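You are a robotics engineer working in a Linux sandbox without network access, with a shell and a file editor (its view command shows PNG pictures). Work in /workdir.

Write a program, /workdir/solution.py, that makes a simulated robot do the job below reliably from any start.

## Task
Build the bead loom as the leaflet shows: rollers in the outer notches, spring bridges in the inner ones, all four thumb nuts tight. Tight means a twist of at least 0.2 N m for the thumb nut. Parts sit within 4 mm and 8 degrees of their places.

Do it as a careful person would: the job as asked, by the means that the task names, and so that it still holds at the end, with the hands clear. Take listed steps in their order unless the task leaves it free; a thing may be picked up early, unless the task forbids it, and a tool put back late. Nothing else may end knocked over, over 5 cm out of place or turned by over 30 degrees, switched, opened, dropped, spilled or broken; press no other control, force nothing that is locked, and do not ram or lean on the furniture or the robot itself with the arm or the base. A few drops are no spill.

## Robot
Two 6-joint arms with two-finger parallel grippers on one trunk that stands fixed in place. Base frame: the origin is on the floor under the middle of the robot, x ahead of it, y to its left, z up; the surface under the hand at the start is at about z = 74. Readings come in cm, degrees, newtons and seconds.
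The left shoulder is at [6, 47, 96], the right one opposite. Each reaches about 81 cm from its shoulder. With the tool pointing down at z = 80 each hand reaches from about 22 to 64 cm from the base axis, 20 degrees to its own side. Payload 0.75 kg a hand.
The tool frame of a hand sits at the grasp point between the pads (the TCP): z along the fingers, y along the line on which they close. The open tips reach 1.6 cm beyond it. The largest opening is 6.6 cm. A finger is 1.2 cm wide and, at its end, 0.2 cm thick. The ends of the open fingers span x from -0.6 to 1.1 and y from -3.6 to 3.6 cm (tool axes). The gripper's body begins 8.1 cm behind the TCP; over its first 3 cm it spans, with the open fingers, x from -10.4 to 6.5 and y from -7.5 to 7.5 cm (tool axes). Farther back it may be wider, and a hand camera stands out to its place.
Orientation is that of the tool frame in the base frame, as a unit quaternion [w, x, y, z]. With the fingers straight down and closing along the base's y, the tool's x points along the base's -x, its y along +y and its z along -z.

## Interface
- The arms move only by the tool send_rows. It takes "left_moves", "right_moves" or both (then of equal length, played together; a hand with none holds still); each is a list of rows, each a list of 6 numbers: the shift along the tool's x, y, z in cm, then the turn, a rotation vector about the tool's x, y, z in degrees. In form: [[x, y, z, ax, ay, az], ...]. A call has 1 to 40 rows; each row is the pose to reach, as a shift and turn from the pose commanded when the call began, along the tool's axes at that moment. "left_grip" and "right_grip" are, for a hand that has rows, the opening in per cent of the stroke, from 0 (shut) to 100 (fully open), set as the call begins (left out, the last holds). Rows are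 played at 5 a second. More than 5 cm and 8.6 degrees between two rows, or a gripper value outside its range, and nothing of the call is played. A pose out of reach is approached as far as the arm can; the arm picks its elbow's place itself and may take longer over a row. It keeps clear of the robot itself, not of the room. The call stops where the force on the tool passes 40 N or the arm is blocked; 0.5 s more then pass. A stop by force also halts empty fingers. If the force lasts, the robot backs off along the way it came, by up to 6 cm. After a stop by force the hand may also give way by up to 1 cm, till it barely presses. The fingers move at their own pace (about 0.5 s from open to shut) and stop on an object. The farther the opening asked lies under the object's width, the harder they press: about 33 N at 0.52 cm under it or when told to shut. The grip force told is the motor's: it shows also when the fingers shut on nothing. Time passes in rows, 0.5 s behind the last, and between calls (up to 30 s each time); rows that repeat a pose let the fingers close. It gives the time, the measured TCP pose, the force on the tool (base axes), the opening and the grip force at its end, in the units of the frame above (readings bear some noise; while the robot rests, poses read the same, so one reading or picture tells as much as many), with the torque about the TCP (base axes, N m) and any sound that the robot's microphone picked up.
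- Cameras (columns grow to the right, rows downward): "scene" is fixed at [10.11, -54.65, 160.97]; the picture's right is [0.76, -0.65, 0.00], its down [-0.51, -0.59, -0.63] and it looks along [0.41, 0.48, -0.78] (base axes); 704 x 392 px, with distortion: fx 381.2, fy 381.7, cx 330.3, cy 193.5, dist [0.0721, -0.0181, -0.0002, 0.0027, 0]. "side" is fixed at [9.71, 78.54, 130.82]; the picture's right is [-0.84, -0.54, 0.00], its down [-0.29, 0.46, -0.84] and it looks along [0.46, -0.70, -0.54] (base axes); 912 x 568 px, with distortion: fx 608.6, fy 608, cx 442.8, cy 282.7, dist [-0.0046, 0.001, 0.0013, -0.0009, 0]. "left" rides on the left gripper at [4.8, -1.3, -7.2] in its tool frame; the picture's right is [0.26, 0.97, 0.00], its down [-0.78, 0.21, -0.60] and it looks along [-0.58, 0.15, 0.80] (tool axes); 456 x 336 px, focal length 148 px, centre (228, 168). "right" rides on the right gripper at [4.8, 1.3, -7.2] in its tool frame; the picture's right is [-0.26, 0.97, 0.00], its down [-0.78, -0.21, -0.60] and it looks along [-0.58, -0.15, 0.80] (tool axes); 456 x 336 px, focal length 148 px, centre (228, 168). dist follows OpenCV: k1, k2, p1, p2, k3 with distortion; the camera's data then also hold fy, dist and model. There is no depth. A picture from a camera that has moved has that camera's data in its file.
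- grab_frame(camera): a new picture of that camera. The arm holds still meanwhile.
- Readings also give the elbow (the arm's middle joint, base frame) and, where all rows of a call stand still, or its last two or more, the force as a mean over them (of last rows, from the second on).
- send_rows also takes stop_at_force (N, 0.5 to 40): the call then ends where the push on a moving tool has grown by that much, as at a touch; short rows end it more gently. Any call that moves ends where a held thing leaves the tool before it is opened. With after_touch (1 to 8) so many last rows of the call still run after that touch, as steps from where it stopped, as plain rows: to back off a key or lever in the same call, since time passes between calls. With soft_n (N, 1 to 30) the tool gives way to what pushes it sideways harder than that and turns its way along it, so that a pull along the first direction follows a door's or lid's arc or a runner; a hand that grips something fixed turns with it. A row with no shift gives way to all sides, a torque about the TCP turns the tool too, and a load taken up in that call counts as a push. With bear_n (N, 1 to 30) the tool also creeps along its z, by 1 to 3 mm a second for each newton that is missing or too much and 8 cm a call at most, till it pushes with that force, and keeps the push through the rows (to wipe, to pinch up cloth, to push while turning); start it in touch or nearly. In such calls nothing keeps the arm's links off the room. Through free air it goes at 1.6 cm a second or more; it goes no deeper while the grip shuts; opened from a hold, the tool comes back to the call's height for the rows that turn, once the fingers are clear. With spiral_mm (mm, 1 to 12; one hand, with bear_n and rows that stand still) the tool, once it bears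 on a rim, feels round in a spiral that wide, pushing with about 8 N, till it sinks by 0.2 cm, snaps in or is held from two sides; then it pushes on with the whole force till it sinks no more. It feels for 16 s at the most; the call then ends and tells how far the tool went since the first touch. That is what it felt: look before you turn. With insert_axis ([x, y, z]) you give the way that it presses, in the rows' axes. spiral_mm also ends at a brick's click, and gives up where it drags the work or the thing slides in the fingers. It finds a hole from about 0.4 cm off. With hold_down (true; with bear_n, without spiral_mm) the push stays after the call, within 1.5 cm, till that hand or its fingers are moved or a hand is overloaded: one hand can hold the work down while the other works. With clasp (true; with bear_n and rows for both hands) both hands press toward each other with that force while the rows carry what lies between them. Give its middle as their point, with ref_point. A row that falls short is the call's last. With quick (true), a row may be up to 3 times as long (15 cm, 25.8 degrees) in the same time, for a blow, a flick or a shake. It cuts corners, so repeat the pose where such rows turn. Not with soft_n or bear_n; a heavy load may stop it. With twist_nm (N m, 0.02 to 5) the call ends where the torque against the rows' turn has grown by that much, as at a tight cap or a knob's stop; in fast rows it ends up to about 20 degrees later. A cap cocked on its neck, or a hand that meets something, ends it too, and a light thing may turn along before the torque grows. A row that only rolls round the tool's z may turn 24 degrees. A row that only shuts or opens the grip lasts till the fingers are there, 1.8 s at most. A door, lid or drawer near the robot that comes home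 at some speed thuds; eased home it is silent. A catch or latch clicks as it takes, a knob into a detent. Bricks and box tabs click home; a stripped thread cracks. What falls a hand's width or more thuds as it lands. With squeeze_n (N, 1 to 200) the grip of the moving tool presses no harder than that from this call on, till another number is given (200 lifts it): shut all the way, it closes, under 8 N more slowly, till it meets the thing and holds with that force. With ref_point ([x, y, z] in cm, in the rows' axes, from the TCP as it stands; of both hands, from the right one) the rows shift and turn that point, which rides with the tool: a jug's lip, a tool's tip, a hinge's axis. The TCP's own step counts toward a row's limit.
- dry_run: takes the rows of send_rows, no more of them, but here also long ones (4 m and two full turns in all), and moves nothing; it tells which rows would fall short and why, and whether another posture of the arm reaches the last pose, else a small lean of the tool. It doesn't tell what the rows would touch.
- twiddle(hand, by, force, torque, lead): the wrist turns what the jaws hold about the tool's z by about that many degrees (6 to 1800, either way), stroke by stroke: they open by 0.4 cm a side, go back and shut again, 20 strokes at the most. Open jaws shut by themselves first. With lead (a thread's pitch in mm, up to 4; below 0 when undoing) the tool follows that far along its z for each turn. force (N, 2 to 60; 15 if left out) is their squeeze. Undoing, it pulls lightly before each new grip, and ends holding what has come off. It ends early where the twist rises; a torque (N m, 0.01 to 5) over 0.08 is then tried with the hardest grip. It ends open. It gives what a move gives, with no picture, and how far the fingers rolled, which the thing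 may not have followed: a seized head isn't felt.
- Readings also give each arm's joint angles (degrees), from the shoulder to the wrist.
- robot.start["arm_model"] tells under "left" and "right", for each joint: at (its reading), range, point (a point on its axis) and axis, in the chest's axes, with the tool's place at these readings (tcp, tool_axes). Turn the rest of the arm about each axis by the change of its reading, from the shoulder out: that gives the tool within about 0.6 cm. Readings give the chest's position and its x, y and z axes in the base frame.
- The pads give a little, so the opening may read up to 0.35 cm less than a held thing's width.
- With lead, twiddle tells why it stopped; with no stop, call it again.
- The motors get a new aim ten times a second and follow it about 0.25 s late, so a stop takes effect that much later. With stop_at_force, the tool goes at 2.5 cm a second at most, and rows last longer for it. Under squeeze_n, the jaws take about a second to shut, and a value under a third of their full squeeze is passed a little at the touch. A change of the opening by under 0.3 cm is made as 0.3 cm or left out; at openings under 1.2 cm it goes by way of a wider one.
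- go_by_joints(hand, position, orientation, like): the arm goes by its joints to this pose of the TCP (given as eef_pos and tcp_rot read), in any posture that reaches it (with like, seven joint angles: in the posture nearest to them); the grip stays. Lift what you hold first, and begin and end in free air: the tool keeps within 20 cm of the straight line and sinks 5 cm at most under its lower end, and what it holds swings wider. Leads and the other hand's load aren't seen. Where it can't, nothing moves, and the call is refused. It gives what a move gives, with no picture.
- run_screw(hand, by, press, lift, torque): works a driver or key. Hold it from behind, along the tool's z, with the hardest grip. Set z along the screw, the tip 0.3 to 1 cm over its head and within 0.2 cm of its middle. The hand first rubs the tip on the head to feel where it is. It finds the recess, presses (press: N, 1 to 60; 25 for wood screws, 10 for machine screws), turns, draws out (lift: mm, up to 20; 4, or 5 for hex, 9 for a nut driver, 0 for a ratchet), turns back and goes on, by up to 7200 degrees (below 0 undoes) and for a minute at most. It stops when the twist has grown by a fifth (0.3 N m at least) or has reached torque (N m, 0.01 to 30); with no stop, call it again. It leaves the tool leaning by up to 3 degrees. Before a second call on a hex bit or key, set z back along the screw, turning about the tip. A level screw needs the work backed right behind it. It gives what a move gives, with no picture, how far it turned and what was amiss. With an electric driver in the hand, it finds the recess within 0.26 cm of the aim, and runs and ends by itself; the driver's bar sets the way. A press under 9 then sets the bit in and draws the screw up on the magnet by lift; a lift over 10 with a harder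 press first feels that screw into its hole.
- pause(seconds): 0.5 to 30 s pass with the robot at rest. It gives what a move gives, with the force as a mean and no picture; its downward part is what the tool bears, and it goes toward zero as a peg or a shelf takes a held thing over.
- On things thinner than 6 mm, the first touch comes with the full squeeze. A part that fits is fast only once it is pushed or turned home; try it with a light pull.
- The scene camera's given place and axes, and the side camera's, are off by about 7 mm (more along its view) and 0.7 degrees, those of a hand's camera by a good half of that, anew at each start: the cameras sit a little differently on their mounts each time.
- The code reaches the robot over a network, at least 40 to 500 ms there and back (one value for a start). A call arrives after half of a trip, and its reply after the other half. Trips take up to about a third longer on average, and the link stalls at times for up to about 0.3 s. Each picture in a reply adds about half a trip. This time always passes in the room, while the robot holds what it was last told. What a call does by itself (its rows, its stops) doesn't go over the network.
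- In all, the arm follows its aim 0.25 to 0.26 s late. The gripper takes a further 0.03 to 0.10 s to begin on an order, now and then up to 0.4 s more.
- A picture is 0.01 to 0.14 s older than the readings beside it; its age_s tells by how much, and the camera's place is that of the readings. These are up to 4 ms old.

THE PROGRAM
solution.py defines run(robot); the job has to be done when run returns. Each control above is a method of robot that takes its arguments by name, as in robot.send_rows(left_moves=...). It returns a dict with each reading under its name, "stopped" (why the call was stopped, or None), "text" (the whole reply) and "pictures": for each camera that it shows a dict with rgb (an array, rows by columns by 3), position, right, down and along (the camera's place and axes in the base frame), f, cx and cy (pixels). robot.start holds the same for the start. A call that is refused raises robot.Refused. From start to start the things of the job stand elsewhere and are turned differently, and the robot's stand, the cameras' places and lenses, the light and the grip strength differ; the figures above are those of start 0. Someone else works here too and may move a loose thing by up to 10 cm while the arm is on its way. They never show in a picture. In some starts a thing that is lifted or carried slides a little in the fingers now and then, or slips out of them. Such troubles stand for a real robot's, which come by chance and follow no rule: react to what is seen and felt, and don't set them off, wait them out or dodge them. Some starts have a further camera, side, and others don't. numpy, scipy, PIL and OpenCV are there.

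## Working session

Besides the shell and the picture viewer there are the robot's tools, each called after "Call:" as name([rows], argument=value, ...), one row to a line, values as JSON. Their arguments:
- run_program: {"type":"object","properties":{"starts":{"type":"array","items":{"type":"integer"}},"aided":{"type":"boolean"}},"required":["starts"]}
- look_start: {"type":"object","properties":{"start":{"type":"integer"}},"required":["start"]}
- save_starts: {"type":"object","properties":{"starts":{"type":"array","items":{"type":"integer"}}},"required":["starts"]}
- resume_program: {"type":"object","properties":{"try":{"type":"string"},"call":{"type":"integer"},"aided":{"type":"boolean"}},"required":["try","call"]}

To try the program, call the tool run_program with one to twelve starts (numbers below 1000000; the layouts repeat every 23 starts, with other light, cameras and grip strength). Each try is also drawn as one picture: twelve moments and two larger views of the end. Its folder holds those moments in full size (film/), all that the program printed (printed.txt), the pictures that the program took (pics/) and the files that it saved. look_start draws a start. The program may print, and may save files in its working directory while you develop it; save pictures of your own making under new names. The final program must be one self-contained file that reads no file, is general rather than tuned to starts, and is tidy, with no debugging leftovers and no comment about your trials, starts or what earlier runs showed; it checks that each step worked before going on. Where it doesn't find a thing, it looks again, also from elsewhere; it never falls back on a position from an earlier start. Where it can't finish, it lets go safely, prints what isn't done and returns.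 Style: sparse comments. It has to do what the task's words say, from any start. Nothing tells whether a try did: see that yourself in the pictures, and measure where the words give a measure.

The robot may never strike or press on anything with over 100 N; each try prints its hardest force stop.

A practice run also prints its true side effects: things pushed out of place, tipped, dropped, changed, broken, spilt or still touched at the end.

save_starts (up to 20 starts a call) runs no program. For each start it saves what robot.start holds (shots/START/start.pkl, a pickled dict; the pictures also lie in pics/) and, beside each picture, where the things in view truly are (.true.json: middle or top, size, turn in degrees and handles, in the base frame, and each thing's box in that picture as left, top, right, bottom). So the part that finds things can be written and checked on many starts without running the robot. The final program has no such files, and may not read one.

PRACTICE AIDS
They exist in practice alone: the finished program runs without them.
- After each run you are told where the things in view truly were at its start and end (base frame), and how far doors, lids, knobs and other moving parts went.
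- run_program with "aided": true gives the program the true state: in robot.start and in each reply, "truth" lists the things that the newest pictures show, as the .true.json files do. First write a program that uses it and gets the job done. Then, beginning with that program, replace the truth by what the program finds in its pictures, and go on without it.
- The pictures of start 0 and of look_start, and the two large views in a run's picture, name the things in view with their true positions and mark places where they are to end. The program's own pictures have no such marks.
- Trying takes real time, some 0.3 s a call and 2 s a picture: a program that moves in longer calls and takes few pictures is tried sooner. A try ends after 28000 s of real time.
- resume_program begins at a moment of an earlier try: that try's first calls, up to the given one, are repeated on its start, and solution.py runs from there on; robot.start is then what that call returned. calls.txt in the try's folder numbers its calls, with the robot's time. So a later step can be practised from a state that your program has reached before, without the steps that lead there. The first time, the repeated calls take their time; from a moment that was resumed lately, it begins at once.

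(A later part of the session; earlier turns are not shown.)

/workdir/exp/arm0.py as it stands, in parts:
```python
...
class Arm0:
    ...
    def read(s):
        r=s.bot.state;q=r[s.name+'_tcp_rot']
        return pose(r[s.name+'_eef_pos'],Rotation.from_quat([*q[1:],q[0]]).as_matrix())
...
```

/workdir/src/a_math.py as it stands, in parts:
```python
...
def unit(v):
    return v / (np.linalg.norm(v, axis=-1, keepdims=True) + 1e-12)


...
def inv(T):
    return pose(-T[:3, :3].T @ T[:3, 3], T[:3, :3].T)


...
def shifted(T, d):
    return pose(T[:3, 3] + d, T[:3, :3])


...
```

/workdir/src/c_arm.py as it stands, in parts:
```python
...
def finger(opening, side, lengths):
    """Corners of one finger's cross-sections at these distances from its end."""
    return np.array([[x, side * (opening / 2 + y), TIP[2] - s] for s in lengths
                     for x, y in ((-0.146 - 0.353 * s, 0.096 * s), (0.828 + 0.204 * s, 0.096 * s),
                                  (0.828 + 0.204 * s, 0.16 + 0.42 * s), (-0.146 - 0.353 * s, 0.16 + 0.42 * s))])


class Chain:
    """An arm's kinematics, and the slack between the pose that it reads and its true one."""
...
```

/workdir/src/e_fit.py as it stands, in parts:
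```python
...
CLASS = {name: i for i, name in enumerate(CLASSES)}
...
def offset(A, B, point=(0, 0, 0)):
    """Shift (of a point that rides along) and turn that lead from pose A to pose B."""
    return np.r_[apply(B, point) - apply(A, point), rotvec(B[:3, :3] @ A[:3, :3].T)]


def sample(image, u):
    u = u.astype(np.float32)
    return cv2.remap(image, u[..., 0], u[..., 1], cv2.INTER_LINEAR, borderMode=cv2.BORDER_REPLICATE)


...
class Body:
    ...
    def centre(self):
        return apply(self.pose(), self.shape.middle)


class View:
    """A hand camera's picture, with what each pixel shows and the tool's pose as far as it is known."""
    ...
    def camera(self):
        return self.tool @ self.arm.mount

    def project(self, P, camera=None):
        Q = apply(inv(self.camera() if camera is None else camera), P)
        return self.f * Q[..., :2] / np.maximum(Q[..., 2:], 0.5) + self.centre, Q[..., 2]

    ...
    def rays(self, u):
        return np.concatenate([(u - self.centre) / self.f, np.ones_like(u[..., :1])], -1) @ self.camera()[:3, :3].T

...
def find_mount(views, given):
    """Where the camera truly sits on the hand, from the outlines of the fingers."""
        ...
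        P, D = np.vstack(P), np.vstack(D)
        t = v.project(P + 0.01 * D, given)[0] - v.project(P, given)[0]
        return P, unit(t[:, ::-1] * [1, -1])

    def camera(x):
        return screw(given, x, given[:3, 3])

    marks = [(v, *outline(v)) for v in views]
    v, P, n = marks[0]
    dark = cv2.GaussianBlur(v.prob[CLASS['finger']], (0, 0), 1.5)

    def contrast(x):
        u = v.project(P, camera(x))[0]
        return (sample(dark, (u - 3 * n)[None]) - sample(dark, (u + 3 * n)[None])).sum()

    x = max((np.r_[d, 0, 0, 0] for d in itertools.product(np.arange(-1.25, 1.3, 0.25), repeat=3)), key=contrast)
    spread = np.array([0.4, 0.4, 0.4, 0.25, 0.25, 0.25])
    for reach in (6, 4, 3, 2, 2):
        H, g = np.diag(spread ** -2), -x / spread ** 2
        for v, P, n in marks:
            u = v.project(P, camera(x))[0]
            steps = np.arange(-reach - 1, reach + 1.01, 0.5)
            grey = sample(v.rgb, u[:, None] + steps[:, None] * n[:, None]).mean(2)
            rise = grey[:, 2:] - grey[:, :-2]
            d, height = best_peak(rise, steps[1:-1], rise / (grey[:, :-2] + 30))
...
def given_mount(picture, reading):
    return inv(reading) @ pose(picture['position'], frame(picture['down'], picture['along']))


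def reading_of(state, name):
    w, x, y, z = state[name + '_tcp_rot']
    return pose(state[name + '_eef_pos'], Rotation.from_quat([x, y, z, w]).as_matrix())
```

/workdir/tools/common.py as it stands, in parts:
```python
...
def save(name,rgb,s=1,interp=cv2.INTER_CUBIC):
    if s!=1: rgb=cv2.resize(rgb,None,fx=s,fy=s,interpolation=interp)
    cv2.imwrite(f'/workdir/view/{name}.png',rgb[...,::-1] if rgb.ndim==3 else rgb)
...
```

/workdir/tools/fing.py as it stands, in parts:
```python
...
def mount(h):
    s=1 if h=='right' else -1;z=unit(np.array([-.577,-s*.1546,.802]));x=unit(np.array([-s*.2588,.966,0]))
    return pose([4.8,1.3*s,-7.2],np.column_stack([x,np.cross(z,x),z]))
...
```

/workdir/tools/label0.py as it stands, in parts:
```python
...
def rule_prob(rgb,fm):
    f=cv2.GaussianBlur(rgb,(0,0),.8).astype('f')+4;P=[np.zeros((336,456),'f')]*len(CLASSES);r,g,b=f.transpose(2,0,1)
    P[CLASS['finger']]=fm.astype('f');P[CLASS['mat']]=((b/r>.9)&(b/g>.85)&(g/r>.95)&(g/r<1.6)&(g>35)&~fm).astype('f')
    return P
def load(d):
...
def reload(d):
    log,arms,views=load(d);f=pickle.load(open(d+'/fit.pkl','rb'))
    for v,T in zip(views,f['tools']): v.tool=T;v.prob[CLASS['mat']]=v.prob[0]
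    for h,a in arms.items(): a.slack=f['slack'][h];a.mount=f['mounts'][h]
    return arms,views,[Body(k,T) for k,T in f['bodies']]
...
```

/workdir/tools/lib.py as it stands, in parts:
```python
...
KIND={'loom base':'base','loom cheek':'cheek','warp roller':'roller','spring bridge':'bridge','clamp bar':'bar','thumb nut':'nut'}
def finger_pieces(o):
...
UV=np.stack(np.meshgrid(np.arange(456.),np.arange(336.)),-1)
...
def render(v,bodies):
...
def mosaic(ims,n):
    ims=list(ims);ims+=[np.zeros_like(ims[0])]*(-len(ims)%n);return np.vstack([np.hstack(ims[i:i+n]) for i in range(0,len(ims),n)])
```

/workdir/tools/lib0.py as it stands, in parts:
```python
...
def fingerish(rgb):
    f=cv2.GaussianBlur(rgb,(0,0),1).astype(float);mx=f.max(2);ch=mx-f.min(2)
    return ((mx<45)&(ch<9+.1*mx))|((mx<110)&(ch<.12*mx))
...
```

```bash
cd /workdir && cat tools/common.py tools/lib.py tools/label0.py; ls -la runs/*/fit.pkl; cat runs/006_start0/printed.txt | head -60
```

```text
import pickle, json, numpy as np, cv2, glob, os
def start(n): return pickle.load(open(f'/workdir/shots/{n}/start.pkl','rb'))
def truth(n):
    out=[]
    for f in sorted(glob.glob(f'/workdir/shots/{n}/pics/*.true.json')):
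        for t in json.load(open(f))['things']:
            if not any(t['name']==o['name'] and t['centre']==o['centre'] for o in out): out.append(t)
    return out
def save(name,rgb,s=1,interp=cv2.INTER_CUBIC):
    if s!=1: rgb=cv2.resize(rgb,None,fx=s,fy=s,interpolation=interp)
    cv2.imwrite(f'/workdir/view/{name}.png',rgb[...,::-1] if rgb.ndim==3 else rgb)
def proj(p,P):
    P=np.atleast_2d(np.asarray(P,float))-np.asarray(p['position'])
    x,y,z=P@p['right'],P@p['down'],P@p['along']
    x,y=x/z,y/z
    if 'dist' in p:
        k1,k2,p1,p2,k3=p['dist'];r=x*x+y*y;g=1+k1*r+k2*r*r+k3*r**3
        x,y=x*g+2*p1*x*y+p2*(r+2*x*x),y*g+p1*(r+2*y*y)+2*p2*x*y
    return np.stack([p['f']*x+p['cx'],p.get('fy',p['f'])*y+p['cy']],-1)
import os; os.environ.setdefault('OPENBLAS_NUM_THREADS','1')
import sys,time
from common import *
for f in sorted(glob.glob('/workdir/src/[a-g]_*.py')): exec(compile(open(f).read(),f,'exec'))
np.set_printoptions(precision=2,suppress=True,linewidth=200)
from scipy.spatial import ConvexHull
KIND={'loom base':'base','loom cheek':'cheek','warp roller':'roller','spring bridge':'bridge','clamp bar':'bar','thumb nut':'nut'}
def finger_pieces(o):
    out=[]
    def sec(z,a,b,s,t=None):
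        L=1.6-z;t=min(.16+.42*L,2.3) if t is None else t
        return [[x,s*(o/2+y),z] for x in(a,b) for y in(.096*L,t)]
    for s in SIGNS:
        for pc in[[(1.6,-.146,.828),(-.3,-.817,1.216)],[(-.3,-.817,.22),(-5.2,-2.55,-1.55),(-5.7,-2.4,-1.7)],[(-.3,.22,1.216),(-4.,1.03,1.97)],[(-4.,1.03,1.97),(-4.3,1.07,2.15),(-5.0,1.9,3.1),(-5.7,1.8,3.1)],[(-5.55,-1.8,1.8),(-9,-1.8,1.8)]]:
            out.append(np.array(sum([sec(z,a,b,s) for z,a,b in pc],[])))
    return out
UV=np.stack(np.meshgrid(np.arange(456.),np.arange(336.)),-1)
def finger_depth(M,o,f=148.1):
    D=(np.concatenate([(UV-[228,168])/f,np.ones((336,456,1))],-1).reshape(-1,3)@M[:3,:3].T).astype('f');e=M[:3,3];best=np.full(len(D),np.inf,'f');lo=100*456
    for V in finger_pieces(o):
        eq=np.unique(ConvexHull(V).equations.round(5),axis=0).astype('f');den=D[lo:]@eq[:,:3].T;num=-(eq[:,:3]@e+eq[:,3]).astype('f');den[abs(den)<1e-7]=1e-7;t=num/den
        t0=np.where(den<0,t,0).max(1);t1=np.where(den>0,t,np.inf).min(1);best[lo:]=np.where(t0<t1,np.minimum(best[lo:],t0),best[lo:])
    return best.reshape(336,456)
def overlay(v,bodies,s=3,gamma=1):
    im=cv2.resize((255*(v.rgb/255)**gamma).astype(np.uint8),None,fx=s,fy=s,interpolation=cv2.INTER_CUBIC)
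    for b in bodies:
        P,u,n,l,rim=v.edges(b,bodies);c=v.clear[u[:,1].astype(int),u[:,0].astype(int)]>.5
        for (x,y),r in zip(((u+.5)*s-.5)[c],rim[c]): cv2.circle(im,(int(round(x)),int(round(y))),0 if s<3 else 1,(0,255,0) if r else (0,255,255),-1)
    return im
def render(v,bodies):
    depth=np.full((336,456),np.inf);idx=np.full((336,456),-1);eye=v.camera()[:3,3]
    for i,b in enumerate(bodies):
        T=b.pose(v);u,z=v.project(apply(T,list(itertools.product(*zip(b.shape.low,b.shape.high)))))
        if z.max()<1: continue
        x0,y0=np.clip(u.min(0)-2,0,[456,336]).astype(int);x1,y1=np.clip(u.max(0)+3,0,[456,336]).astype(int)
        if z.min()<1: x0,y0,x1,y1=0,0,456,336
        if x1<=x0 or y1<=y0: continue
        t=b.shape.hit(apply(inv(T),eye),v.rays(UV[y0:y1,x0:x1].reshape(-1,2))@T[:3,:3]).reshape(y1-y0,x1-x0);m=t<depth[y0:y1,x0:x1]
        depth[y0:y1,x0:x1][m]=t[m];idx[y0:y1,x0:x1][m]=i
    return idx,depth
def mosaic(ims,n):
    ims=list(ims);ims+=[np.zeros_like(ims[0])]*(-len(ims)%n);return np.vstack([np.hstack(ims[i:i+n]) for i in range(0,len(ims),n)])
# bootstrap: fit a logged aided run using truth + colour rules
from lib import *
import lib0, fitcams
from scipy.optimize import least_squares
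def rule_prob(rgb,fm):
    f=cv2.GaussianBlur(rgb,(0,0),.8).astype('f')+4;P=[np.zeros((336,456),'f')]*len(CLASSES);r,g,b=f.transpose(2,0,1)
    P[CLASS['finger']]=fm.astype('f');P[CLASS['mat']]=((b/r>.9)&(b/g>.85)&(g/r>.95)&(g/r<1.6)&(g>35)&~fm).astype('f')
    return P
def load(d):
    log=[e for e in pickle.load(open(d+'/log.pkl','rb')) if e['cam'] in('left','right')];arms={};views=[]
    for h in('left','right'):
        es=[e for e in log if e['cam']==h];a=arms[h]=Chain(es[0]['state'],h);vs=[]
        for e in es:
            o=e['state'][h+'_opening'];v=View(e['pic'],a,reading_of(e['state'],h),o,rule_prob(e['pic']['rgb'],lib0.fingerish(e['pic']['rgb'])|(e['pic']['rgb'].max(2)<40)));v.e=e;vs.append(v)
        a.mount=find_mount(sorted([v for v in vs if v.opening>1],key=lambda v:-v.opening)[:14],given_mount(es[0]['pic'],vs[0].reading));cache={}
        for v in vs:
            k=round(v.opening,1)
            if k not in cache: cache[k]=np.isfinite(finger_depth(a.mount,v.opening))
            v.prob=rule_prob(v.e['pic']['rgb'],cache[k]);v.clear=cv2.erode(1-v.prob[-1],np.ones((5,5)))
        views+=vs
    return log,arms,views
def grid_mean(views,fn,z,s=.5,x=(18,90),y=(-70,70)):
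    G=np.stack(np.meshgrid(np.arange(*x,s),np.arange(*y,s),[z],indexing='ij'),-1)[:,:,0];num=den=0
    for v in views:
        u,dz=v.project(G);w=v.inside(u,dz)*sample(v.clear,u)/np.maximum(dz,12)**2*144;val=sample(fn(v),u);num=num+(w if val.ndim==2 else w[...,None])*val;den=den+w
    return G,num/(den+.02 if num.ndim==2 else den[...,None]+1e-6)
def hyps(t):
    k=KIND[t['name']];S=SHAPES[k];yaw=t['yaw']+(90 if k in('roller','bridge') else 0);R=rot(Z*yaw);tl=t['tilt'];Rs=[R]
    if k=='roller':
        h=t['foot_top_z'][1]-t['foot_top_z'][0];Rs=[R] if h<3.2 and (tl<3 or tl>14 or t['centre'][2]<75.2) else [R@rot(Y*s*min(tl,11)) for s in SIGNS]
        if tl>14: Rs+=[rot(Z*a)@R for a in range(15,180,15)]
    elif tl>1:
        Rs=[rot(heading(a)*tl)@R for a in range(0,360,15)]
        if k=='nut': Rs=[rot(heading(a)*tl) for a in range(0,360,15)]
    return k,[pose(np.array(t['centre'])-R@S.middle,R) for R in Rs]
def near_views(views,p,n):
    sc=[]
    for v in views:
        u,z=v.project(p[None]);sc.append(np.linalg.norm(p-v.camera()[:3,3]) if v.inside(u,z,10)[0] and sample(v.clear,u[None]+np.array([[0,0],[8,0],[-8,0],[0,8]])[None])[0].min()>.5 else 1e3)
    return [views[i] for i in np.argsort(sc)[:n] if sc[i]<1e3]
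def solve(d):
    log,arms,views=load(d);cams=dict(zip(map(id,log),map(fitcams.job,log))) if not os.path.exists(d+'/cams.pkl') else dict(zip(map(id,log),pickle.load(open(d+'/cams.pkl','rb'))))
    for a in arms.values():
        D=[(v,cams[id(v.e)][0]@inv(a.mount)) for v in views if v.arm is a and cams[id(v.e)][1]>200 and cams[id(v.e)][2]>.27]
        a.slack=least_squares(lambda s:np.r_[np.concatenate([offset(a.true(v.reading,s),T,[4,0,8])/VIEW_PLAY for v,T in D]),s/Chain.SLACK],a.slack,loss='cauchy',f_scale=2).x
    for v in views: v.tool=v.arm.true(v.reading)
    tr=log[0]['truth'];sure=[];pri={};unsure=[]
    for t in tr:
        k,H=hyps(t)
        if len(H)==1: b=Body(k,H[0]);sure.append(b);pri[b]=(H[0],[.04,.04,.03,.2,.2,.4] if k!='roller' else [.04,.04,.04,1,1,.5],np.eye(3))
        else: unsure.append((k,H))
    adjust(views,sure,pri,[4,4,3,3],calibrate=True)
    G,m=grid_mean(views,lambda v:v.prob[CLASS['mat']],74.8);sc=cv2.blur(m.astype('f'),(41,47));by=sure[0].T[1,3];mats=[]
    for s in SIGNS:
        i=np.unravel_index((sc*((G[...,1]-by)*s>15)*((G[...,1]-by)*s<42)*(G[...,0]>35)*(G[...,0]<62)).argmax(),sc.shape);b=Body('mat',pose([*G[i][:2],74]));mats.append(b);pri[b]=(b.T,[1,1,.01,.02,.02,2],np.eye(3))
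    adjust(views,mats,{b:pri[b] for b in mats},[8,6,5],scene=sure+mats,play=0)
    sure+=mats
    for v in views: v.prob[CLASS['mat']]=v.prob[0]
    adjust(views,sure,pri,[4,3,3,2],calibrate=True)
    def pick(k,H,sp):
        vs=near_views(views,apply(H[0],SHAPES[k].middle),6);res=[]
        for T in H:
            b=Body(k,T);res.append((sum(v.support(b,sure)[0] for v in vs),b))
        out=[]
        for _,b in sorted(res,key=lambda r:-r[0])[:5]:
            adjust(vs,[b],{b:(b.T,sp,np.eye(3))},[3,2,2],scene=sure,play=0);s=np.sum([v.support(b,sure) for v in vs],0);out.append(((s[0]-.25*s[1])*(.75 if k=='nut' and len(H)>30 and angle(b.T[:3,2],Z)>15 else 1),s[0]/max(s[1],1),b))
        return max(out,key=lambda r:r[0])
    for k,H in unsure:
        s,q,b=pick(k,H,[.08]*3+[6]*3);sure.append(b);pri[b]=(b.T,[.08]*3+[4]*3,np.eye(3))
    def brass(v):
        f=cv2.GaussianBlur(v.rgb,(0,0),1)+5;idx,_=render(v,[b for b in sure if b.kind!='mat']);l=np.log(f[...,1]**1.6/f[...,0]**.6/f[...,2]);t=np.median(l[:150][f[:150,:,0]>f[:150,:,2]*1.3])
        return (np.clip((l-t-.2)/.3,0,1)*(idx<0)*(f[...,0]>f[...,1]*.9)).astype('f')
    G,m=grid_mean(views,brass,75.5);sc=cv2.blur(m.astype('f'),(4,4))*(G[...,0]<66)*(abs(G[...,1]-by)<46)*(G[...,0]>mats[0].T[0,3]-23);i=np.unravel_index(sc.argmax(),sc.shape);c=G[i]
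    H=[pose(c*[1,1,0]+[dx,dy,z]-R@SHAPES['nut'].middle,R) for dx in(-.4,0,.4) for dy in(-.4,0,.4) for z,R in [(74.7,np.eye(3)),(75.5,np.eye(3))]+[(z,rot(heading(a)*tl)) for z,tl in((75,35),(75.3,90)) for a in range(0,360,45)]]
    s,q,b=pick('nut',H,[.4]*3+[15]*3);print(d,'4th nut',b.centre(),round(sc[i],2),'q %.2f'%q,'tilt %.0f'%angle(b.T[:3,2],Z),[m.T[:2,3] for m in mats],[rotvec(m.T)[2].round(1) for m in mats]);sure.append(b);pri[b]=(b.T,[.2]*3+[8]*3,np.eye(3))
    adjust(views,sure,pri,[3,2,2],calibrate=True)
    for v in views:
        f=cv2.GaussianBlur(v.rgb,(0,0),.8);v.prob[CLASS['leaflet']]=((f.min(2)>110)&(f.min(2)>.68*f.max(2))&(f[...,0]>=f[...,2]*.97)).astype('f')
    vs=[v for v in views if v.tool[2,3]>87];best=[]
    for dx,dy,yaw in itertools.product(np.arange(13,30,1.5),np.arange(-15,15.1,3),range(-20,21,4)):
        T=pose([mats[1].T[0,3]+dx,by+dy,74.1],rot(Z*yaw)@rot(Y*30));g=np.array([[0,y,z] for y in np.arange(-20,21,4) for z in(1,3)]+[[0,y,z] for y in(-20,20) for z in range(1,29,3)]);o=g+np.where(abs(g[:,1:2])==20,np.sign(g[:,1:2])*[0,2.5,0],[0,0,-4]);sc=0
        for v in vs[::3]:
            (a,za),(c,zc)=v.project(apply(T,g)),v.project(apply(T,o));ok=v.inside(a,za)&v.inside(c,zc);pr=v.prob[CLASS['leaflet']]
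            sc+=((sample(pr,a[None])-sample(pr,c[None]))*sample(v.clear,a[None])*sample(v.clear,c[None])*ok).sum()
        best.append((sc,T))
    L=Body('leaflet',max(best,key=lambda r:r[0])[1]);adjust(views,[L],{L:(L.T,[2,2,.1,.2,1,4],np.eye(3))},[12,10,8,6,5,4,3,2],scene=sure,play=0);sure.append(L)
    s=np.sum([v.support(L,sure) for v in vs],0);print('   leaflet',L.T[:3,3]-[mats[1].T[0,3],by,0],'yaw %.1f lean %.1f q %.2f'%(np.degrees(np.arctan2(-L.T[0,1],L.T[1,1])),angle(L.T[:3,2],Z),s[0]/s[1]))
    pickle.dump(dict(bodies=[(b.kind,b.T) for b in sure],tools=[v.tool for v in views],mounts={h:a.mount for h,a in arms.items()},slack={h:a.slack for h,a in arms.items()}),open(d+'/fit.pkl','wb'))
    E=np.array([offset(v.arm.true(v.reading),v.tool,[0,0,1.6]) for v in views]);print('   view resid',E.std(0))
def reload(d):
    log,arms,views=load(d);f=pickle.load(open(d+'/fit.pkl','rb'))
    for v,T in zip(views,f['tools']): v.tool=T;v.prob[CLASS['mat']]=v.prob[0]
    for h,a in arms.items(): a.slack=f['slack'][h];a.mount=f['mounts'][h]
    return arms,views,[Body(k,T) for k,T in f['bodies']]
if __name__=='__main__':
    from multiprocessing import Pool
    cv2.setNumThreads(1)
    with Pool(2) as P: P.map(solve,sys.argv[1:],1)
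-rw-r--r-- 1 agent agent 12494 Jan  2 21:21 runs/005_start2/fit.pkl
-rw-r--r-- 1 agent agent 12814 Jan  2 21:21 runs/005_start4/fit.pkl
-rw-r--r-- 1 agent agent 12654 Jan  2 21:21 runs/005_start6/fit.pkl
-rw-r--r-- 1 agent agent 12654 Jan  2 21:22 runs/006_start0/fit.pkl
-rw-r--r-- 1 agent agent 12654 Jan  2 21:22 runs/006_start11/fit.pkl
-rw-r--r-- 1 agent agent 12814 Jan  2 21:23 runs/006_start12/fit.pkl
-rw-r--r-- 1 agent agent 12814 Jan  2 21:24 runs/006_start13/fit.pkl
-rw-r--r-- 1 agent agent 12654 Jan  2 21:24 runs/006_start18/fit.pkl
-rw-r--r-- 1 agent agent 12814 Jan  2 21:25 runs/006_start20/fit.pkl
-rw-r--r-- 1 agent agent 12814 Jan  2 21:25 runs/006_start22/fit.pkl
-rw-r--r-- 1 agent agent 12814 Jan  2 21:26 runs/006_start3/fit.pkl
-rw-r--r-- 1 agent agent 12334 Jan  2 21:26 runs/006_start7/fit.pkl
-rw-r--r-- 1 agent agent 12814 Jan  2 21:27 runs/006_start8/fit.pkl
54
```

View /workdir/start0/pics/000_scene.png

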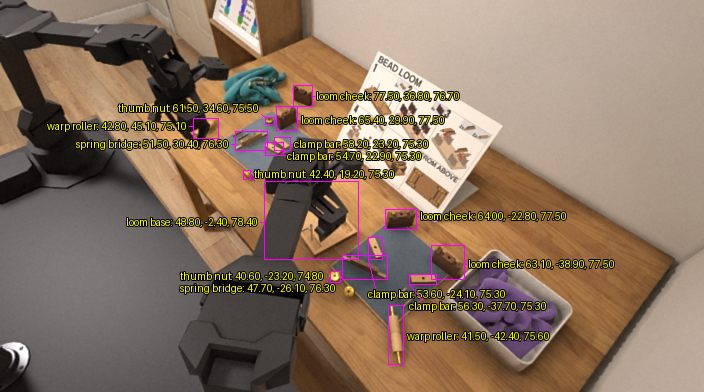

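View /workdir/start0/pics/000_side.png

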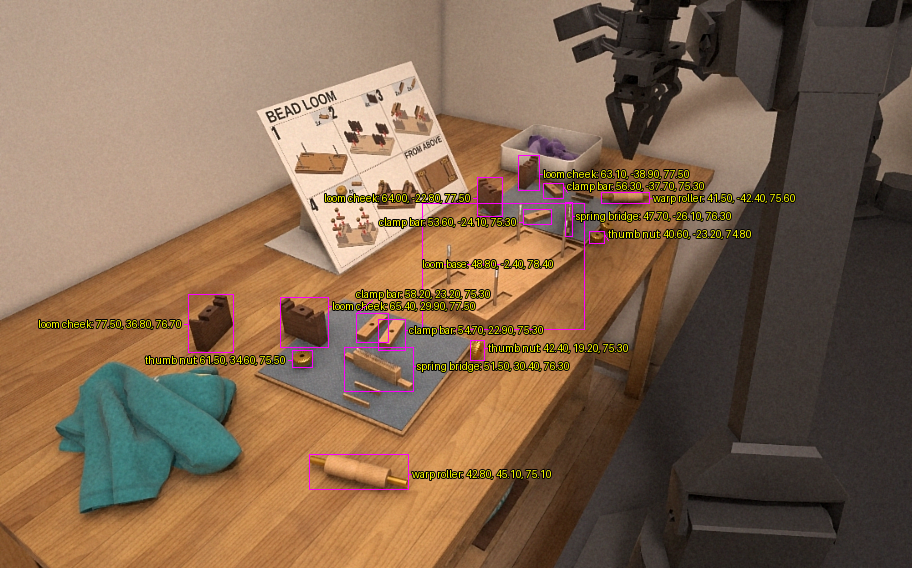

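```bash
cd /workdir && mkdir -p data && cat >> tools/lib.py <<'EOF'
def finger_masks(M,o,f=148.1):
    """depth of the exact lower finger, mask of the rough whole"""
    def one(pcs):
        D=(np.concatenate([(UV-[228,168])/f,np.ones((336,456,1))],-1).reshape(-1,3)@M[:3,:3].T).astype('f');e=M[:3,3];best=np.full(len(D),np.inf,'f');lo=90*456
        for V in pcs:
            eq=np.unique(ConvexHull(V).equations.round(5),axis=0).astype('f');den=D[lo:]@eq[:,:3].T;num=-(eq[:,:3]@e+eq[:,3]).astype('f');den[abs(den)<1e-7]=1e-7;t=num/den
            t0=np.where(den<0,t,0).max(1);t1=np.where(den>0,t,np.inf).min(1);best[lo:]=np.where(t0<t1,np.minimum(best[lo:],t0),best[lo:])
        return best.reshape(336,456)
    P=finger_pieces(o);a=one([P[0],P[2],P[5],P[7]]);return a,one([P[i] for i in(1,3,4,6,8,9)])
_fm={}
PAL=np.array([[0,0,0],[120,90,40],[40,60,200],[255,255,255],[255,160,0],[200,0,0],[0,220,0],[0,220,220],[255,0,255],[255,255,0],[110,110,110]]+[[60,0,80]]*245,np.uint8)
def make_label(v,bodies,doubt=()):
    idx,depth=render(v,bodies);rgb=cv2.GaussianBlur(v.rgb,(0,0),1.2)
    lab=np.array([CLASS[b.kind] for b in bodies]+[0],np.uint8)[idx]
    mats=[b for b in bodies if b.kind=='mat'];front=min(m.T[0,3] for m in mats)-11.8-12;by=np.mean([m.T[1,3] for m in mats])
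    D=v.rays(UV);e=v.camera()[:3,3];t=(74-e[2])/np.minimum(D[...,2],-1e-3);P=e+t[...,None]*D
    key=(v.arm.mount.tobytes(),round(v.opening*20))
    if key not in _fm:
        if len(_fm)>40:_fm.clear()
        _fm[key]=finger_masks(v.arm.mount,v.opening)
    fa,fb=_fm[key];rough=np.isfinite(fb).astype(np.uint8);wide=cv2.dilate(rough,np.ones((19,19)))>0;core=cv2.erode(rough,np.ones((13,13)))>0
    on=(P[...,0]>front+2)&(P[...,0]<front+62)&(abs(P[...,1]-by)<62);s=(rgb[...,0]-rgb[...,2])/(rgb[...,0]+rgb[...,2]+20)
    m=on&(idx<0)&~wide&~np.isfinite(fa)&(P[...,0]<front+38)&(abs(P[...,1]-by)<40);med=np.median(s[m]) if m.sum()>300 else .33
    free=idx<0;lab[free]=255;lab[free&(s<.42*med)]=0;lab[free&on&(s>.66*med)]=1;lab[free&(P[...,0]<front-3)]=0
    for p,r in doubt:
        u,z=v.project(np.array([p]));dist=np.linalg.norm(np.cross(unit(D),p-e),axis=-1);lab[(dist<r)&(D@(p-e)>0)]=255
    tip=fa<depth+.15;dark=np.median(rgb[core|tip].reshape(-1,3).max(1))
    big=np.isin(lab,(2,3,4))&(rgb.max(2)<dark*1.15)&(s<.35*med)&(lab!=2);lab[cv2.erode(big.astype(np.uint8),np.ones((3,3)))>0]=255
    grey=(s<.45*med)&(rgb.max(2)<dark*1.5+8);near=~(depth<cv2.erode(np.minimum(fb,99).astype('f'),np.ones((19,19)))-.3)
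    lab[wide&near&(grey|(rough>0))]=255;lab[near&(core&(rgb.max(2)<dark*2.2+15)|(rough>0)&grey)]=10;lab[tip]=10
    return lab
def show_label(rgb,lab):
    c=PAL[lab];out=(rgb*.55+c*.45).astype(np.uint8);return out
EOF
cat > tools/label1.py <<'EOF'
from label0 import *
def job(d):
    arms,views,bodies=reload(d);ims=[];labs=[];first=views[0].e['truth'];log=pickle.load(open(d+'/log.pkl','rb'));first=log[0]['truth']
    nuts=[b for b in bodies if b.kind=='nut'];n4=[b for b in nuts if not any(np.linalg.norm(b.centre()-t['centre'])<.6 for t in first)]
    doubt=[(b.centre(),2.0) for b in n4];moved=set()
    for v in views:
        for t in v.e['truth']:
            if not any(t['name']==o['name'] and np.linalg.norm(np.subtract(t['centre'],o['centre']))<.25 for o in first) and not any(np.linalg.norm(b.centre()-t['centre'])<1.5 for b in n4): moved.add((t['name'],tuple(t['centre'])))
        dd=list(doubt);bs=list(bodies)
        for name,c in moved:
            dd.append((np.array(c),SHAPES[KIND[name]].radius+.5))
            dd+=[(b.centre(),b.shape.radius+.4) for b in bodies if b.kind==KIND[name] and np.linalg.norm(b.centre()-c)<11]
        ims.append(v.e['pic']['rgb']);labs.append(make_label(v,bs,dd))
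    np.savez_compressed('/workdir/data/'+os.path.basename(d)+'.npz',rgb=np.array(ims),lab=np.array(labs));print(d,len(ims),moved,len(n4),flush=True)
if __name__=='__main__':
    from multiprocessing import Pool
    cv2.setNumThreads(1)
    with Pool(2) as P: P.map(job,sys.argv[1:],1)
EOF
cd tools && time python3 label1.py ../runs/005_start* ../runs/006_start* && cat > showlab.py <<'EOF'
from lib import *
rng=np.random.default_rng(int(sys.argv[1]));fs=sys.argv[2:];ims=[]
for f in rng.choice(fs,12,replace=len(fs)<12):
    d=np.load(f);i=rng.integers(len(d['rgb']));ims.append(show_label(d['rgb'][i],d['lab'][i]))
save('lab',mosaic(ims,4))
EOF
python3 showlab.py 0 ../data/*.npz
```

```text
../runs/005_start2 52 set() 1
../runs/005_start4 54 set() 1
../runs/006_start0 53 set() 1
../runs/005_start6 53 set() 1
../runs/006_start11 53 set() 1
../runs/006_start12 54 set() 1
../runs/006_start13 54 set() 1
../runs/006_start18 53 set() 1
../runs/006_start20 54 set() 1
../runs/006_start22 54 set() 1
../runs/006_start3 54 {('clamp bar', (44.1, -33.6, 75.3))} 1
../runs/006_start7 51 set() 1
../runs/006_start8 54 set() 1
real	1m44.637s
user	3m2.913s
sys	0m2.780s
```

View /workdir/view/lab.png

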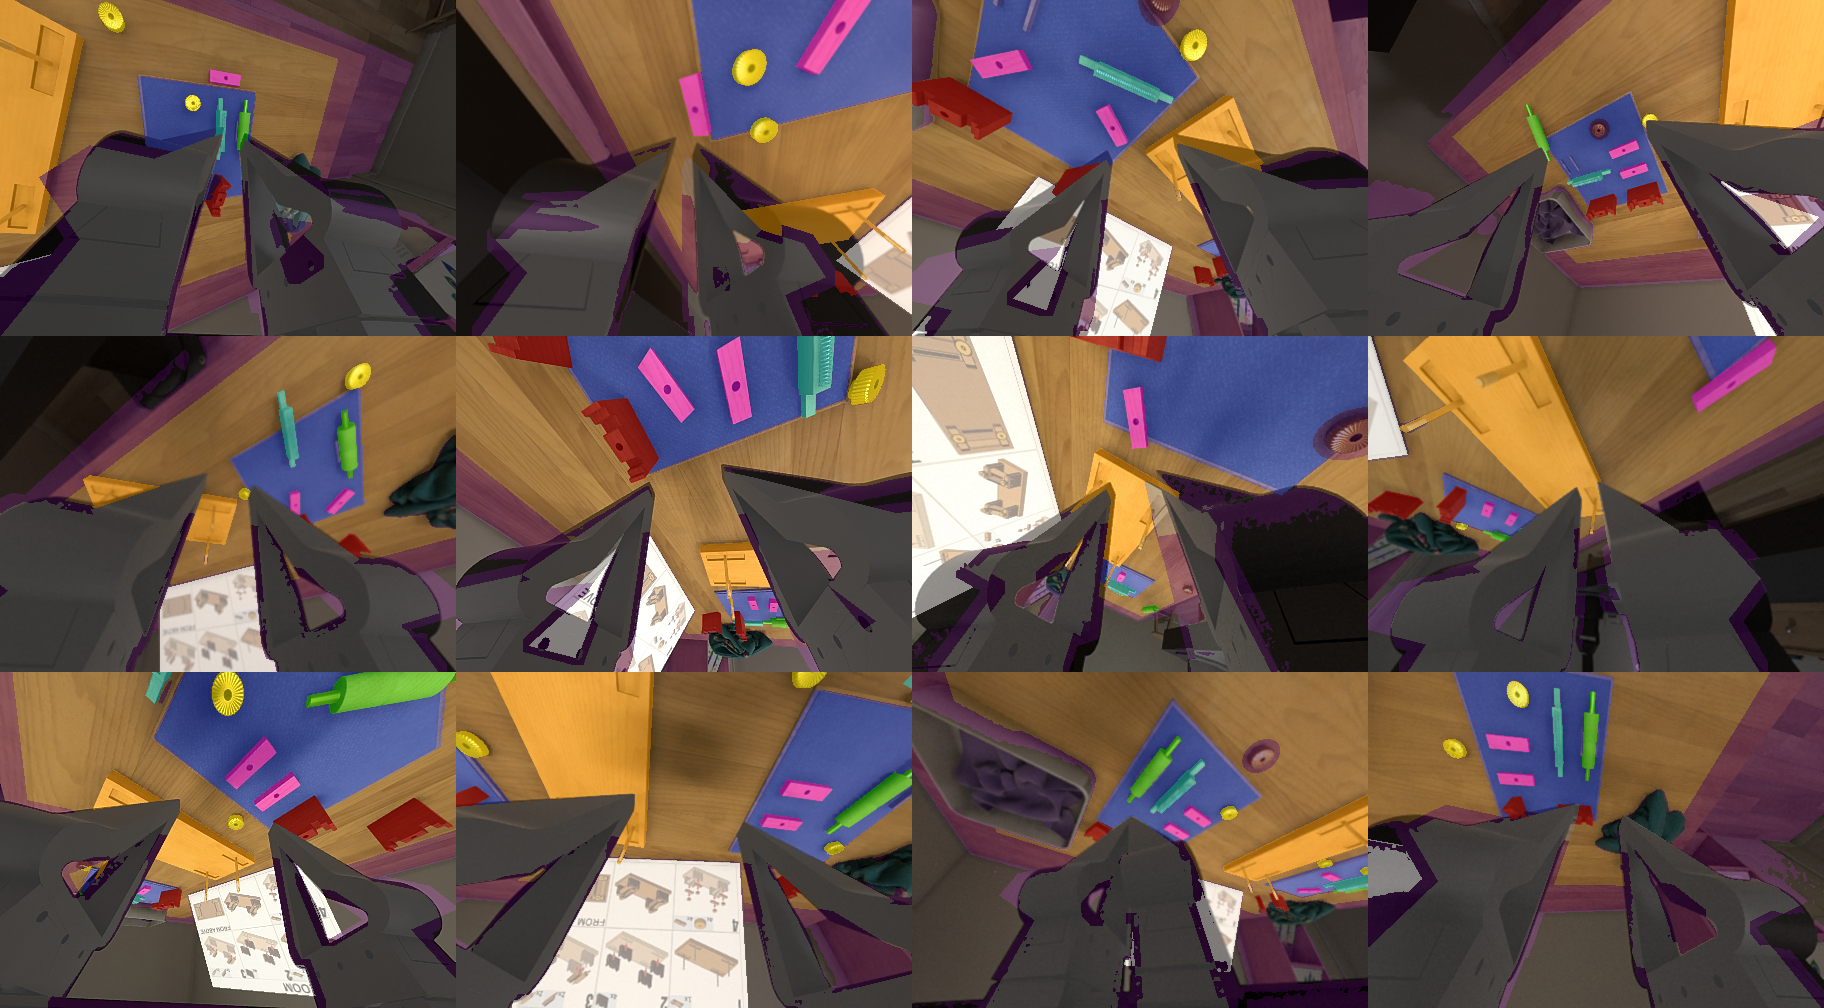

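```bash
cd /workdir/tools && cat > chkm.py <<'EOF'
from label0 import *
def job(d):
    log=[e for e in pickle.load(open(d+'/log.pkl','rb')) if e['cam'] in('left','right')];f=pickle.load(open(d+'/fit.pkl','rb'));out=[]
    for h in('left','right'):
        es=[e for e in log if e['cam']==h];M=f['mounts'][h];g=given_mount(es[0]['pic'],reading_of(es[0]['state'],h));sc=[]
        for e in es[::3]:
            a,_=finger_masks(M,e['state'][h+'_opening']);m=np.isfinite(a);fi=lib0.fingerish(e['pic']['rgb'])|(e['pic']['rgb'].max(2)<40);sc.append(fi[m].mean())
        print(d[-10:],h,offset(g,M),np.round(sc,2),flush=True)
for d in sys.argv[1:]: job(d)
EOF
python3 chkm.py ../runs/005_start* ../runs/006_start*; grep -n "def fingerish" -A4 lib0.py
```

```text
005_start2 left [-0.37 -0.02  0.3  -0.1   0.02 -0.07] [0.98 0.98 0.87 0.94 0.97 0.97 1.   0.99 0.95 0.98]
005_start2 right [ 0.27  0.3   0.85 -0.21  0.    0.19] [0.93 0.95 0.93 0.97 0.97 0.95 0.94 0.98]
005_start4 left [-0.25  0.08  0.35  0.01 -0.21 -0.16] [0.94 0.79 0.83 0.81 0.89 0.84 0.85 0.9  0.91 0.86]
005_start4 right [ 0.31  0.2  -0.68 -0.15  0.07 -0.19] [0.96 0.96 0.79 0.95 0.95 0.94 0.82 0.71 0.74]
005_start6 left [-0.6  -0.09 -0.22  0.04  0.02 -0.31] [0.93 0.95 0.9  0.65 0.97 0.94 0.91 0.86 0.72 0.9 ]
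005_start6 right [-0.35 -0.08  0.46 -0.12 -0.15  0.14] [0.55 0.65 0.44 0.78 0.97 0.72 0.71 0.35 0.55]
006_start0 left [ 0.92  0.16 -1.49 -0.06  0.01  0.15] [0.66 0.68 0.76 0.49 0.53 0.38 0.67 0.2  0.54 0.37]
006_start0 right [ 0.72 -0.14  0.78 -0.01 -0.08 -0.09] [0.66 0.83 0.52 0.66 0.61 0.72 0.65 0.98 0.7 ]
06_start11 left [-0.33 -0.29  1.12  0.    0.31 -0.3 ] [0.39 0.48 0.37 0.38 0.38 0.37 0.53 0.29 0.45 0.29]
06_start11 right [ 1.16  1.14 -0.88 -0.01 -0.01 -0.06] [0.65 0.94 0.61 0.43 0.52 0.57 0.53 0.5  0.57]
06_start12 left [ 0.09  0.15  0.54  0.1  -0.02 -0.41] [0.88 0.91 0.8  0.9  0.89 0.9  0.82 0.67 0.74 0.84]
06_start12 right [-0.17 -0.1   0.79 -0.16  0.43  0.13] [0.94 0.86 0.76 0.88 0.89 0.96 0.92 0.68 0.7 ]
06_start13 left [ 0.11  0.27  0.49  0.24  0.3  -0.4 ] [0.92 0.86 0.82 0.75 0.87 0.7  0.91 0.85 0.73 0.72]
06_start13 right [-0.28 -0.6   0.69 -0.13 -0.1   0.01] [0.86 0.84 0.94 0.9  0.68 0.6  0.9  0.27 0.74]
06_start18 left [ 0.02 -0.04 -0.3  -0.01  0.06  0.13] [0.89 0.81 0.46 0.77 0.83 0.69 0.63 0.91 0.59 0.85]
06_start18 right [ 0.22  0.17  0.83 -0.1   0.08  0.18] [0.72 0.24 0.42 0.83 0.83 0.69 0.8  0.82 0.71]
06_start20 left [ 1.03  0.58  0.43  0.01  0.04 -0.16] [0.78 0.55 0.39 0.8  0.28 0.45 0.51 0.41 0.51 0.54]
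06_start20 right [ 1.47 -0.63 -0.79 -0.13  0.04  0.26] [0.23 0.28 0.22 0.31 0.35 0.36 0.3  0.37 0.55]
06_start22 left [-0.17  0.23  0.13  0.09 -0.06 -0.2 ] [0.86 0.78 0.79 0.81 0.84 0.71 0.72 0.79 0.69 0.8 ]
06_start22 right [ 0.06 -0.32  1.08  0.11 -0.04  0.01] [0.81 0.82 0.66 0.85 0.74 0.97 0.91 0.83 0.75]
006_start3 left [-0.58  0.03  0.78  0.12 -0.11 -0.11] [0.85 0.9  0.69 0.52 0.79 0.71 0.77 0.76 0.72 0.68]
006_start3 right [ 0.42 -0.28 -0.67 -0.17  0.02  0.02] [0.99 0.97 0.9  0.85 0.59 0.85 0.98 0.66 0.97]
006_start7 left [ 0.38  0.25 -0.55  0.1  -0.01 -0.07] [0.98 0.92 0.96 0.76 0.81 0.96 0.94 0.38 0.25]
006_start7 right [ 0.15  0.02  0.43  0.11  0.06 -0.28] [0.82 0.16 0.52 0.39 0.21 0.33 0.69 0.26 0.22]
006_start8 left [ 0.2   0.23  0.1  -0.13  0.29  0.18] [0.92 0.68 0.86 0.87 0.97 0.8  0.76 0.65 0.91 0.71]
006_start8 right [ 0.73  0.52 -0.67 -0.22  0.16  0.03] [0.95 0.88 0.63 0.51 0.66 0.66 0.94 0.71 0.78]
48:def fingerish(rgb):
49-    f=cv2.GaussianBlur(rgb,(0,0),1).astype(float);mx=f.max(2);ch=mx-f.min(2)
50-    return ((mx<45)&(ch<9+.1*mx))|((mx<110)&(ch<.12*mx))
51-def measure(p,F,C,E,r,bad=None):
52-    u,Q=pj(p,C,E[:,:3]);u2,_=pj(p,C,E[:,:3]+E[:,3:]*.1);t=(u2-u)*10;ln=np.linalg.norm(t,axis=1);t=unit(t);n=np.stack([t[:,1],-t[:,0]],1)
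```

```bash
cd /workdir && python3 - <<'EOF'
s=open('src/e_fit.py').read()
old=s[s.index("    v, P, n = marks[0]\n"):s.index("    spread = np.array([0.4, 0.4, 0.4")]
new='''    darks = [cv2.GaussianBlur(v.prob[CLASS['finger']], (0, 0), 1.5) for v in views[:3]]

    def contrast(shift):
        total = 0
        for (v, P, n), dark in zip(marks, darks):
            u = v.project(P, shifted(given, shift))[0]
            total += (sample(dark, (u - 3 * n)[None]) - sample(dark, (u + 3 * n)[None])).sum()
        return total

    across = np.arange(-1.0, 1.1, 0.25)
    x = np.r_[max((given[:3, :3] @ d for d in itertools.product(across, across, 2 * across)), key=contrast), 0, 0, 0]
'''
s=s.replace(old,new).replace("spread = np.array([0.4, 0.4, 0.4, 0.25","spread = np.array([0.5, 0.5, 0.6, 0.25")
open('src/e_fit.py','w').write(s)
s=open('tools/label0.py').read()
s=s.replace("rule_prob(e['pic']['rgb'],lib0.fingerish(e['pic']['rgb'])|(e['pic']['rgb'].max(2)<40))","rule_prob(e['pic']['rgb'],darkish(e['pic']['rgb']))")
s=s.replace("def load(d):","""def darkish(rgb):
    f=cv2.GaussianBlur(rgb,(0,0),1).astype('f');s=(f[...,0]-f[...,2])/(f[...,0]+f[...,2]+20);g=f.max(2)
    ref=np.percentile(g[:120],70);sw=np.percentile(s[:200],85);return (g<.62*ref)&(abs(s)<.55*sw)
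def load(d):""")
open('tools/label0.py','w').write(s)
EOF
cd tools && cat > chkm.py <<'EOF'
from label0 import *
def job(d):
    log,arms,views=load(d);f=pickle.load(open(d+'/fit.pkl','rb'));out=[]
    for h in('left','right'):
        vs=[v for v in views if v.arm.name==h];M=arms[h].mount;g=given_mount(vs[0].e['pic'],vs[0].reading)
        print(d[-10:],h,(inv(g)@M)[:3,3],offset(f['mounts'][h],M)[:3],flush=True)
        v=max(vs,key=lambda v:v.opening*100+v.rgb[130:250].mean());im=(255*(v.rgb/255)**.6).astype(np.uint8);a,_=finger_masks(M,v.opening);m=np.isfinite(a).astype(np.uint8);im[(m-cv2.erode(m,np.ones((2,2))))>0]=(0,255,0);out.append(im[90:290,40:420])
    return out
from multiprocessing import Pool
cv2.setNumThreads(1)
with Pool(2) as P: R=P.map(job,sys.argv[1:],1)
save('m',mosaic(sum(R,[]),4))
EOF
python3 chkm.py ../runs/006_start{0,11,20,7,18} ../runs/005_start6
```

```text
006_start0 left [ 0.69  0.13 -0.31] [-0.66  0.48  1.16]
06_start11 left [-0.37 -0.48  1.05] [-0.   -0.    0.01]
006_start0 right [-0.2  -0.22 -0.55] [-0.19  0.08 -1.09]
06_start11 right [ 0.07 -0.22  0.28] [-1.17 -1.06  1.24]
06_start20 left [ 0.28 -0.76  0.97] [-0.93 -0.32  0.8 ]
06_start20 right [-0.29 -0.53  0.28] [-1.15  0.42  1.33]
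006_start7 left [ 0.45 -0.87  0.35] [0.2  0.06 1.35]
006_start7 right [-0.02 -0.38  0.25] [0. 0. 0.]
005_start6 left [-0.24  0.58  0.16] [-0. -0. -0.]
06_start18 left [ 0.21 -0.81  1.2 ] [-0.03  0.26  1.74]
005_start6 right [0.02 0.02 0.58] [-0. -0.  0.]
06_start18 right [ 0.12 -0.68  0.5 ] [-0.    0.01 -0.02]
```

View /workdir/view/m.png

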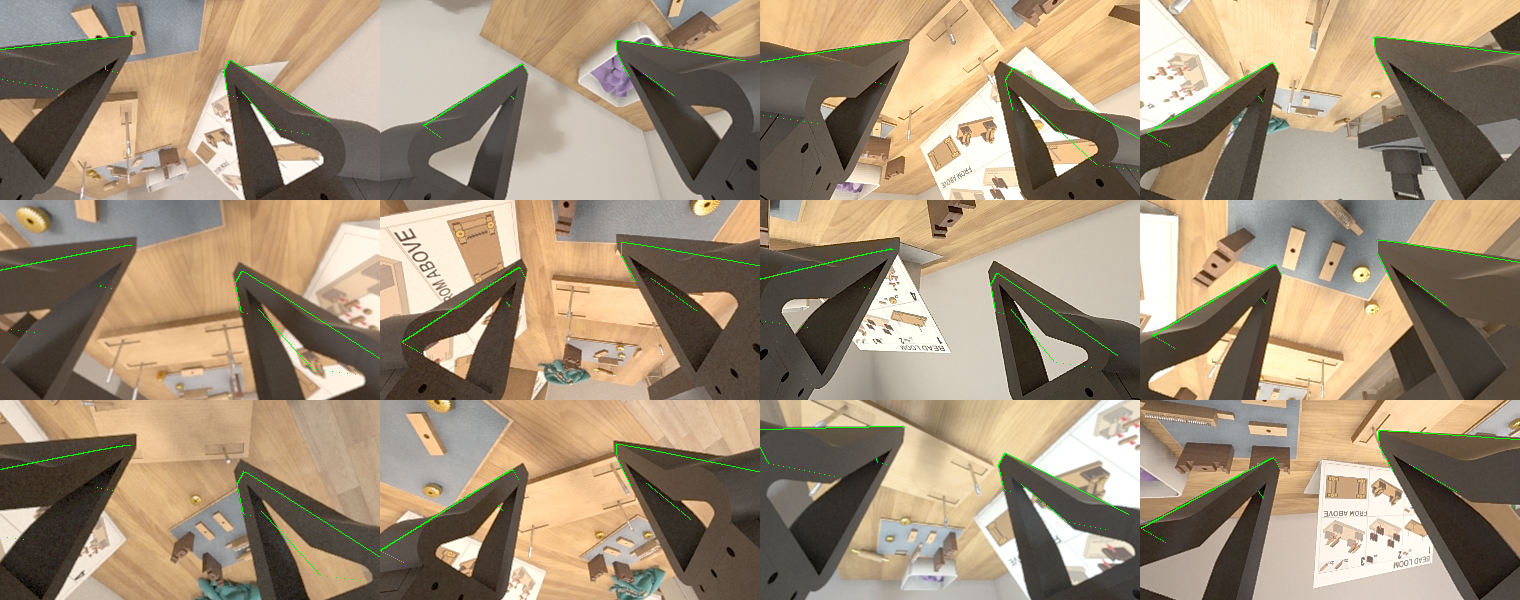

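```bash
cd /workdir/tools && cat > chkm2.py <<'EOF'
from label0 import *
out=[]
for d,h in(('../runs/005_start6','left'),('../runs/006_start20','right')):
    log=[e for e in pickle.load(open(d+'/log.pkl','rb')) if e['cam']==h];a=Chain(log[0]['state'],h)
    vs=[View(e['pic'],a,reading_of(e['state'],h),e['state'][h+'_opening'],rule_prob(e['pic']['rgb'],darkish(e['pic']['rgb']))) for e in log]
    vs=sorted([v for v in vs if v.opening>1],key=lambda v:-v.opening)[:14];print([v.opening for v in vs])
    g=given_mount(log[0]['pic'],reading_of(log[0]['state'],h));M=find_mount(vs,g);print(offset(g,M))
    for v in vs[:3]:
        im=(255*(v.rgb/255)**.6).astype(np.uint8);im[v.prob[-1]>0,2]=160
        for C,col in((g,(255,0,0)),(M,(0,255,0))):
            for s in SIGNS: cv2.polylines(im,[cv2.convexHull(v.project(finger(v.opening,s,(0,4.2)),C)[0].astype('f')).round().astype(int)],True,col)
        out.append(im)
save('m',mosaic(out,3))
EOF
python3 chkm2.py
```

```text
[6.59, 6.59, 6.59, 6.59, 6.59, 6.59, 6.59, 6.59, 6.59, 6.59, 4.64, 4.61, 4.61, 4.61]
[-0.6  -0.09 -0.22  0.04  0.03 -0.32]
[6.6, 6.6, 6.6, 6.6, 6.6, 6.6, 6.6, 6.6, 6.6, 4.6, 4.6, 4.6, 4.6, 4.6]
[ 0.32 -0.21  0.54 -0.19 -0.06  0.11]
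```

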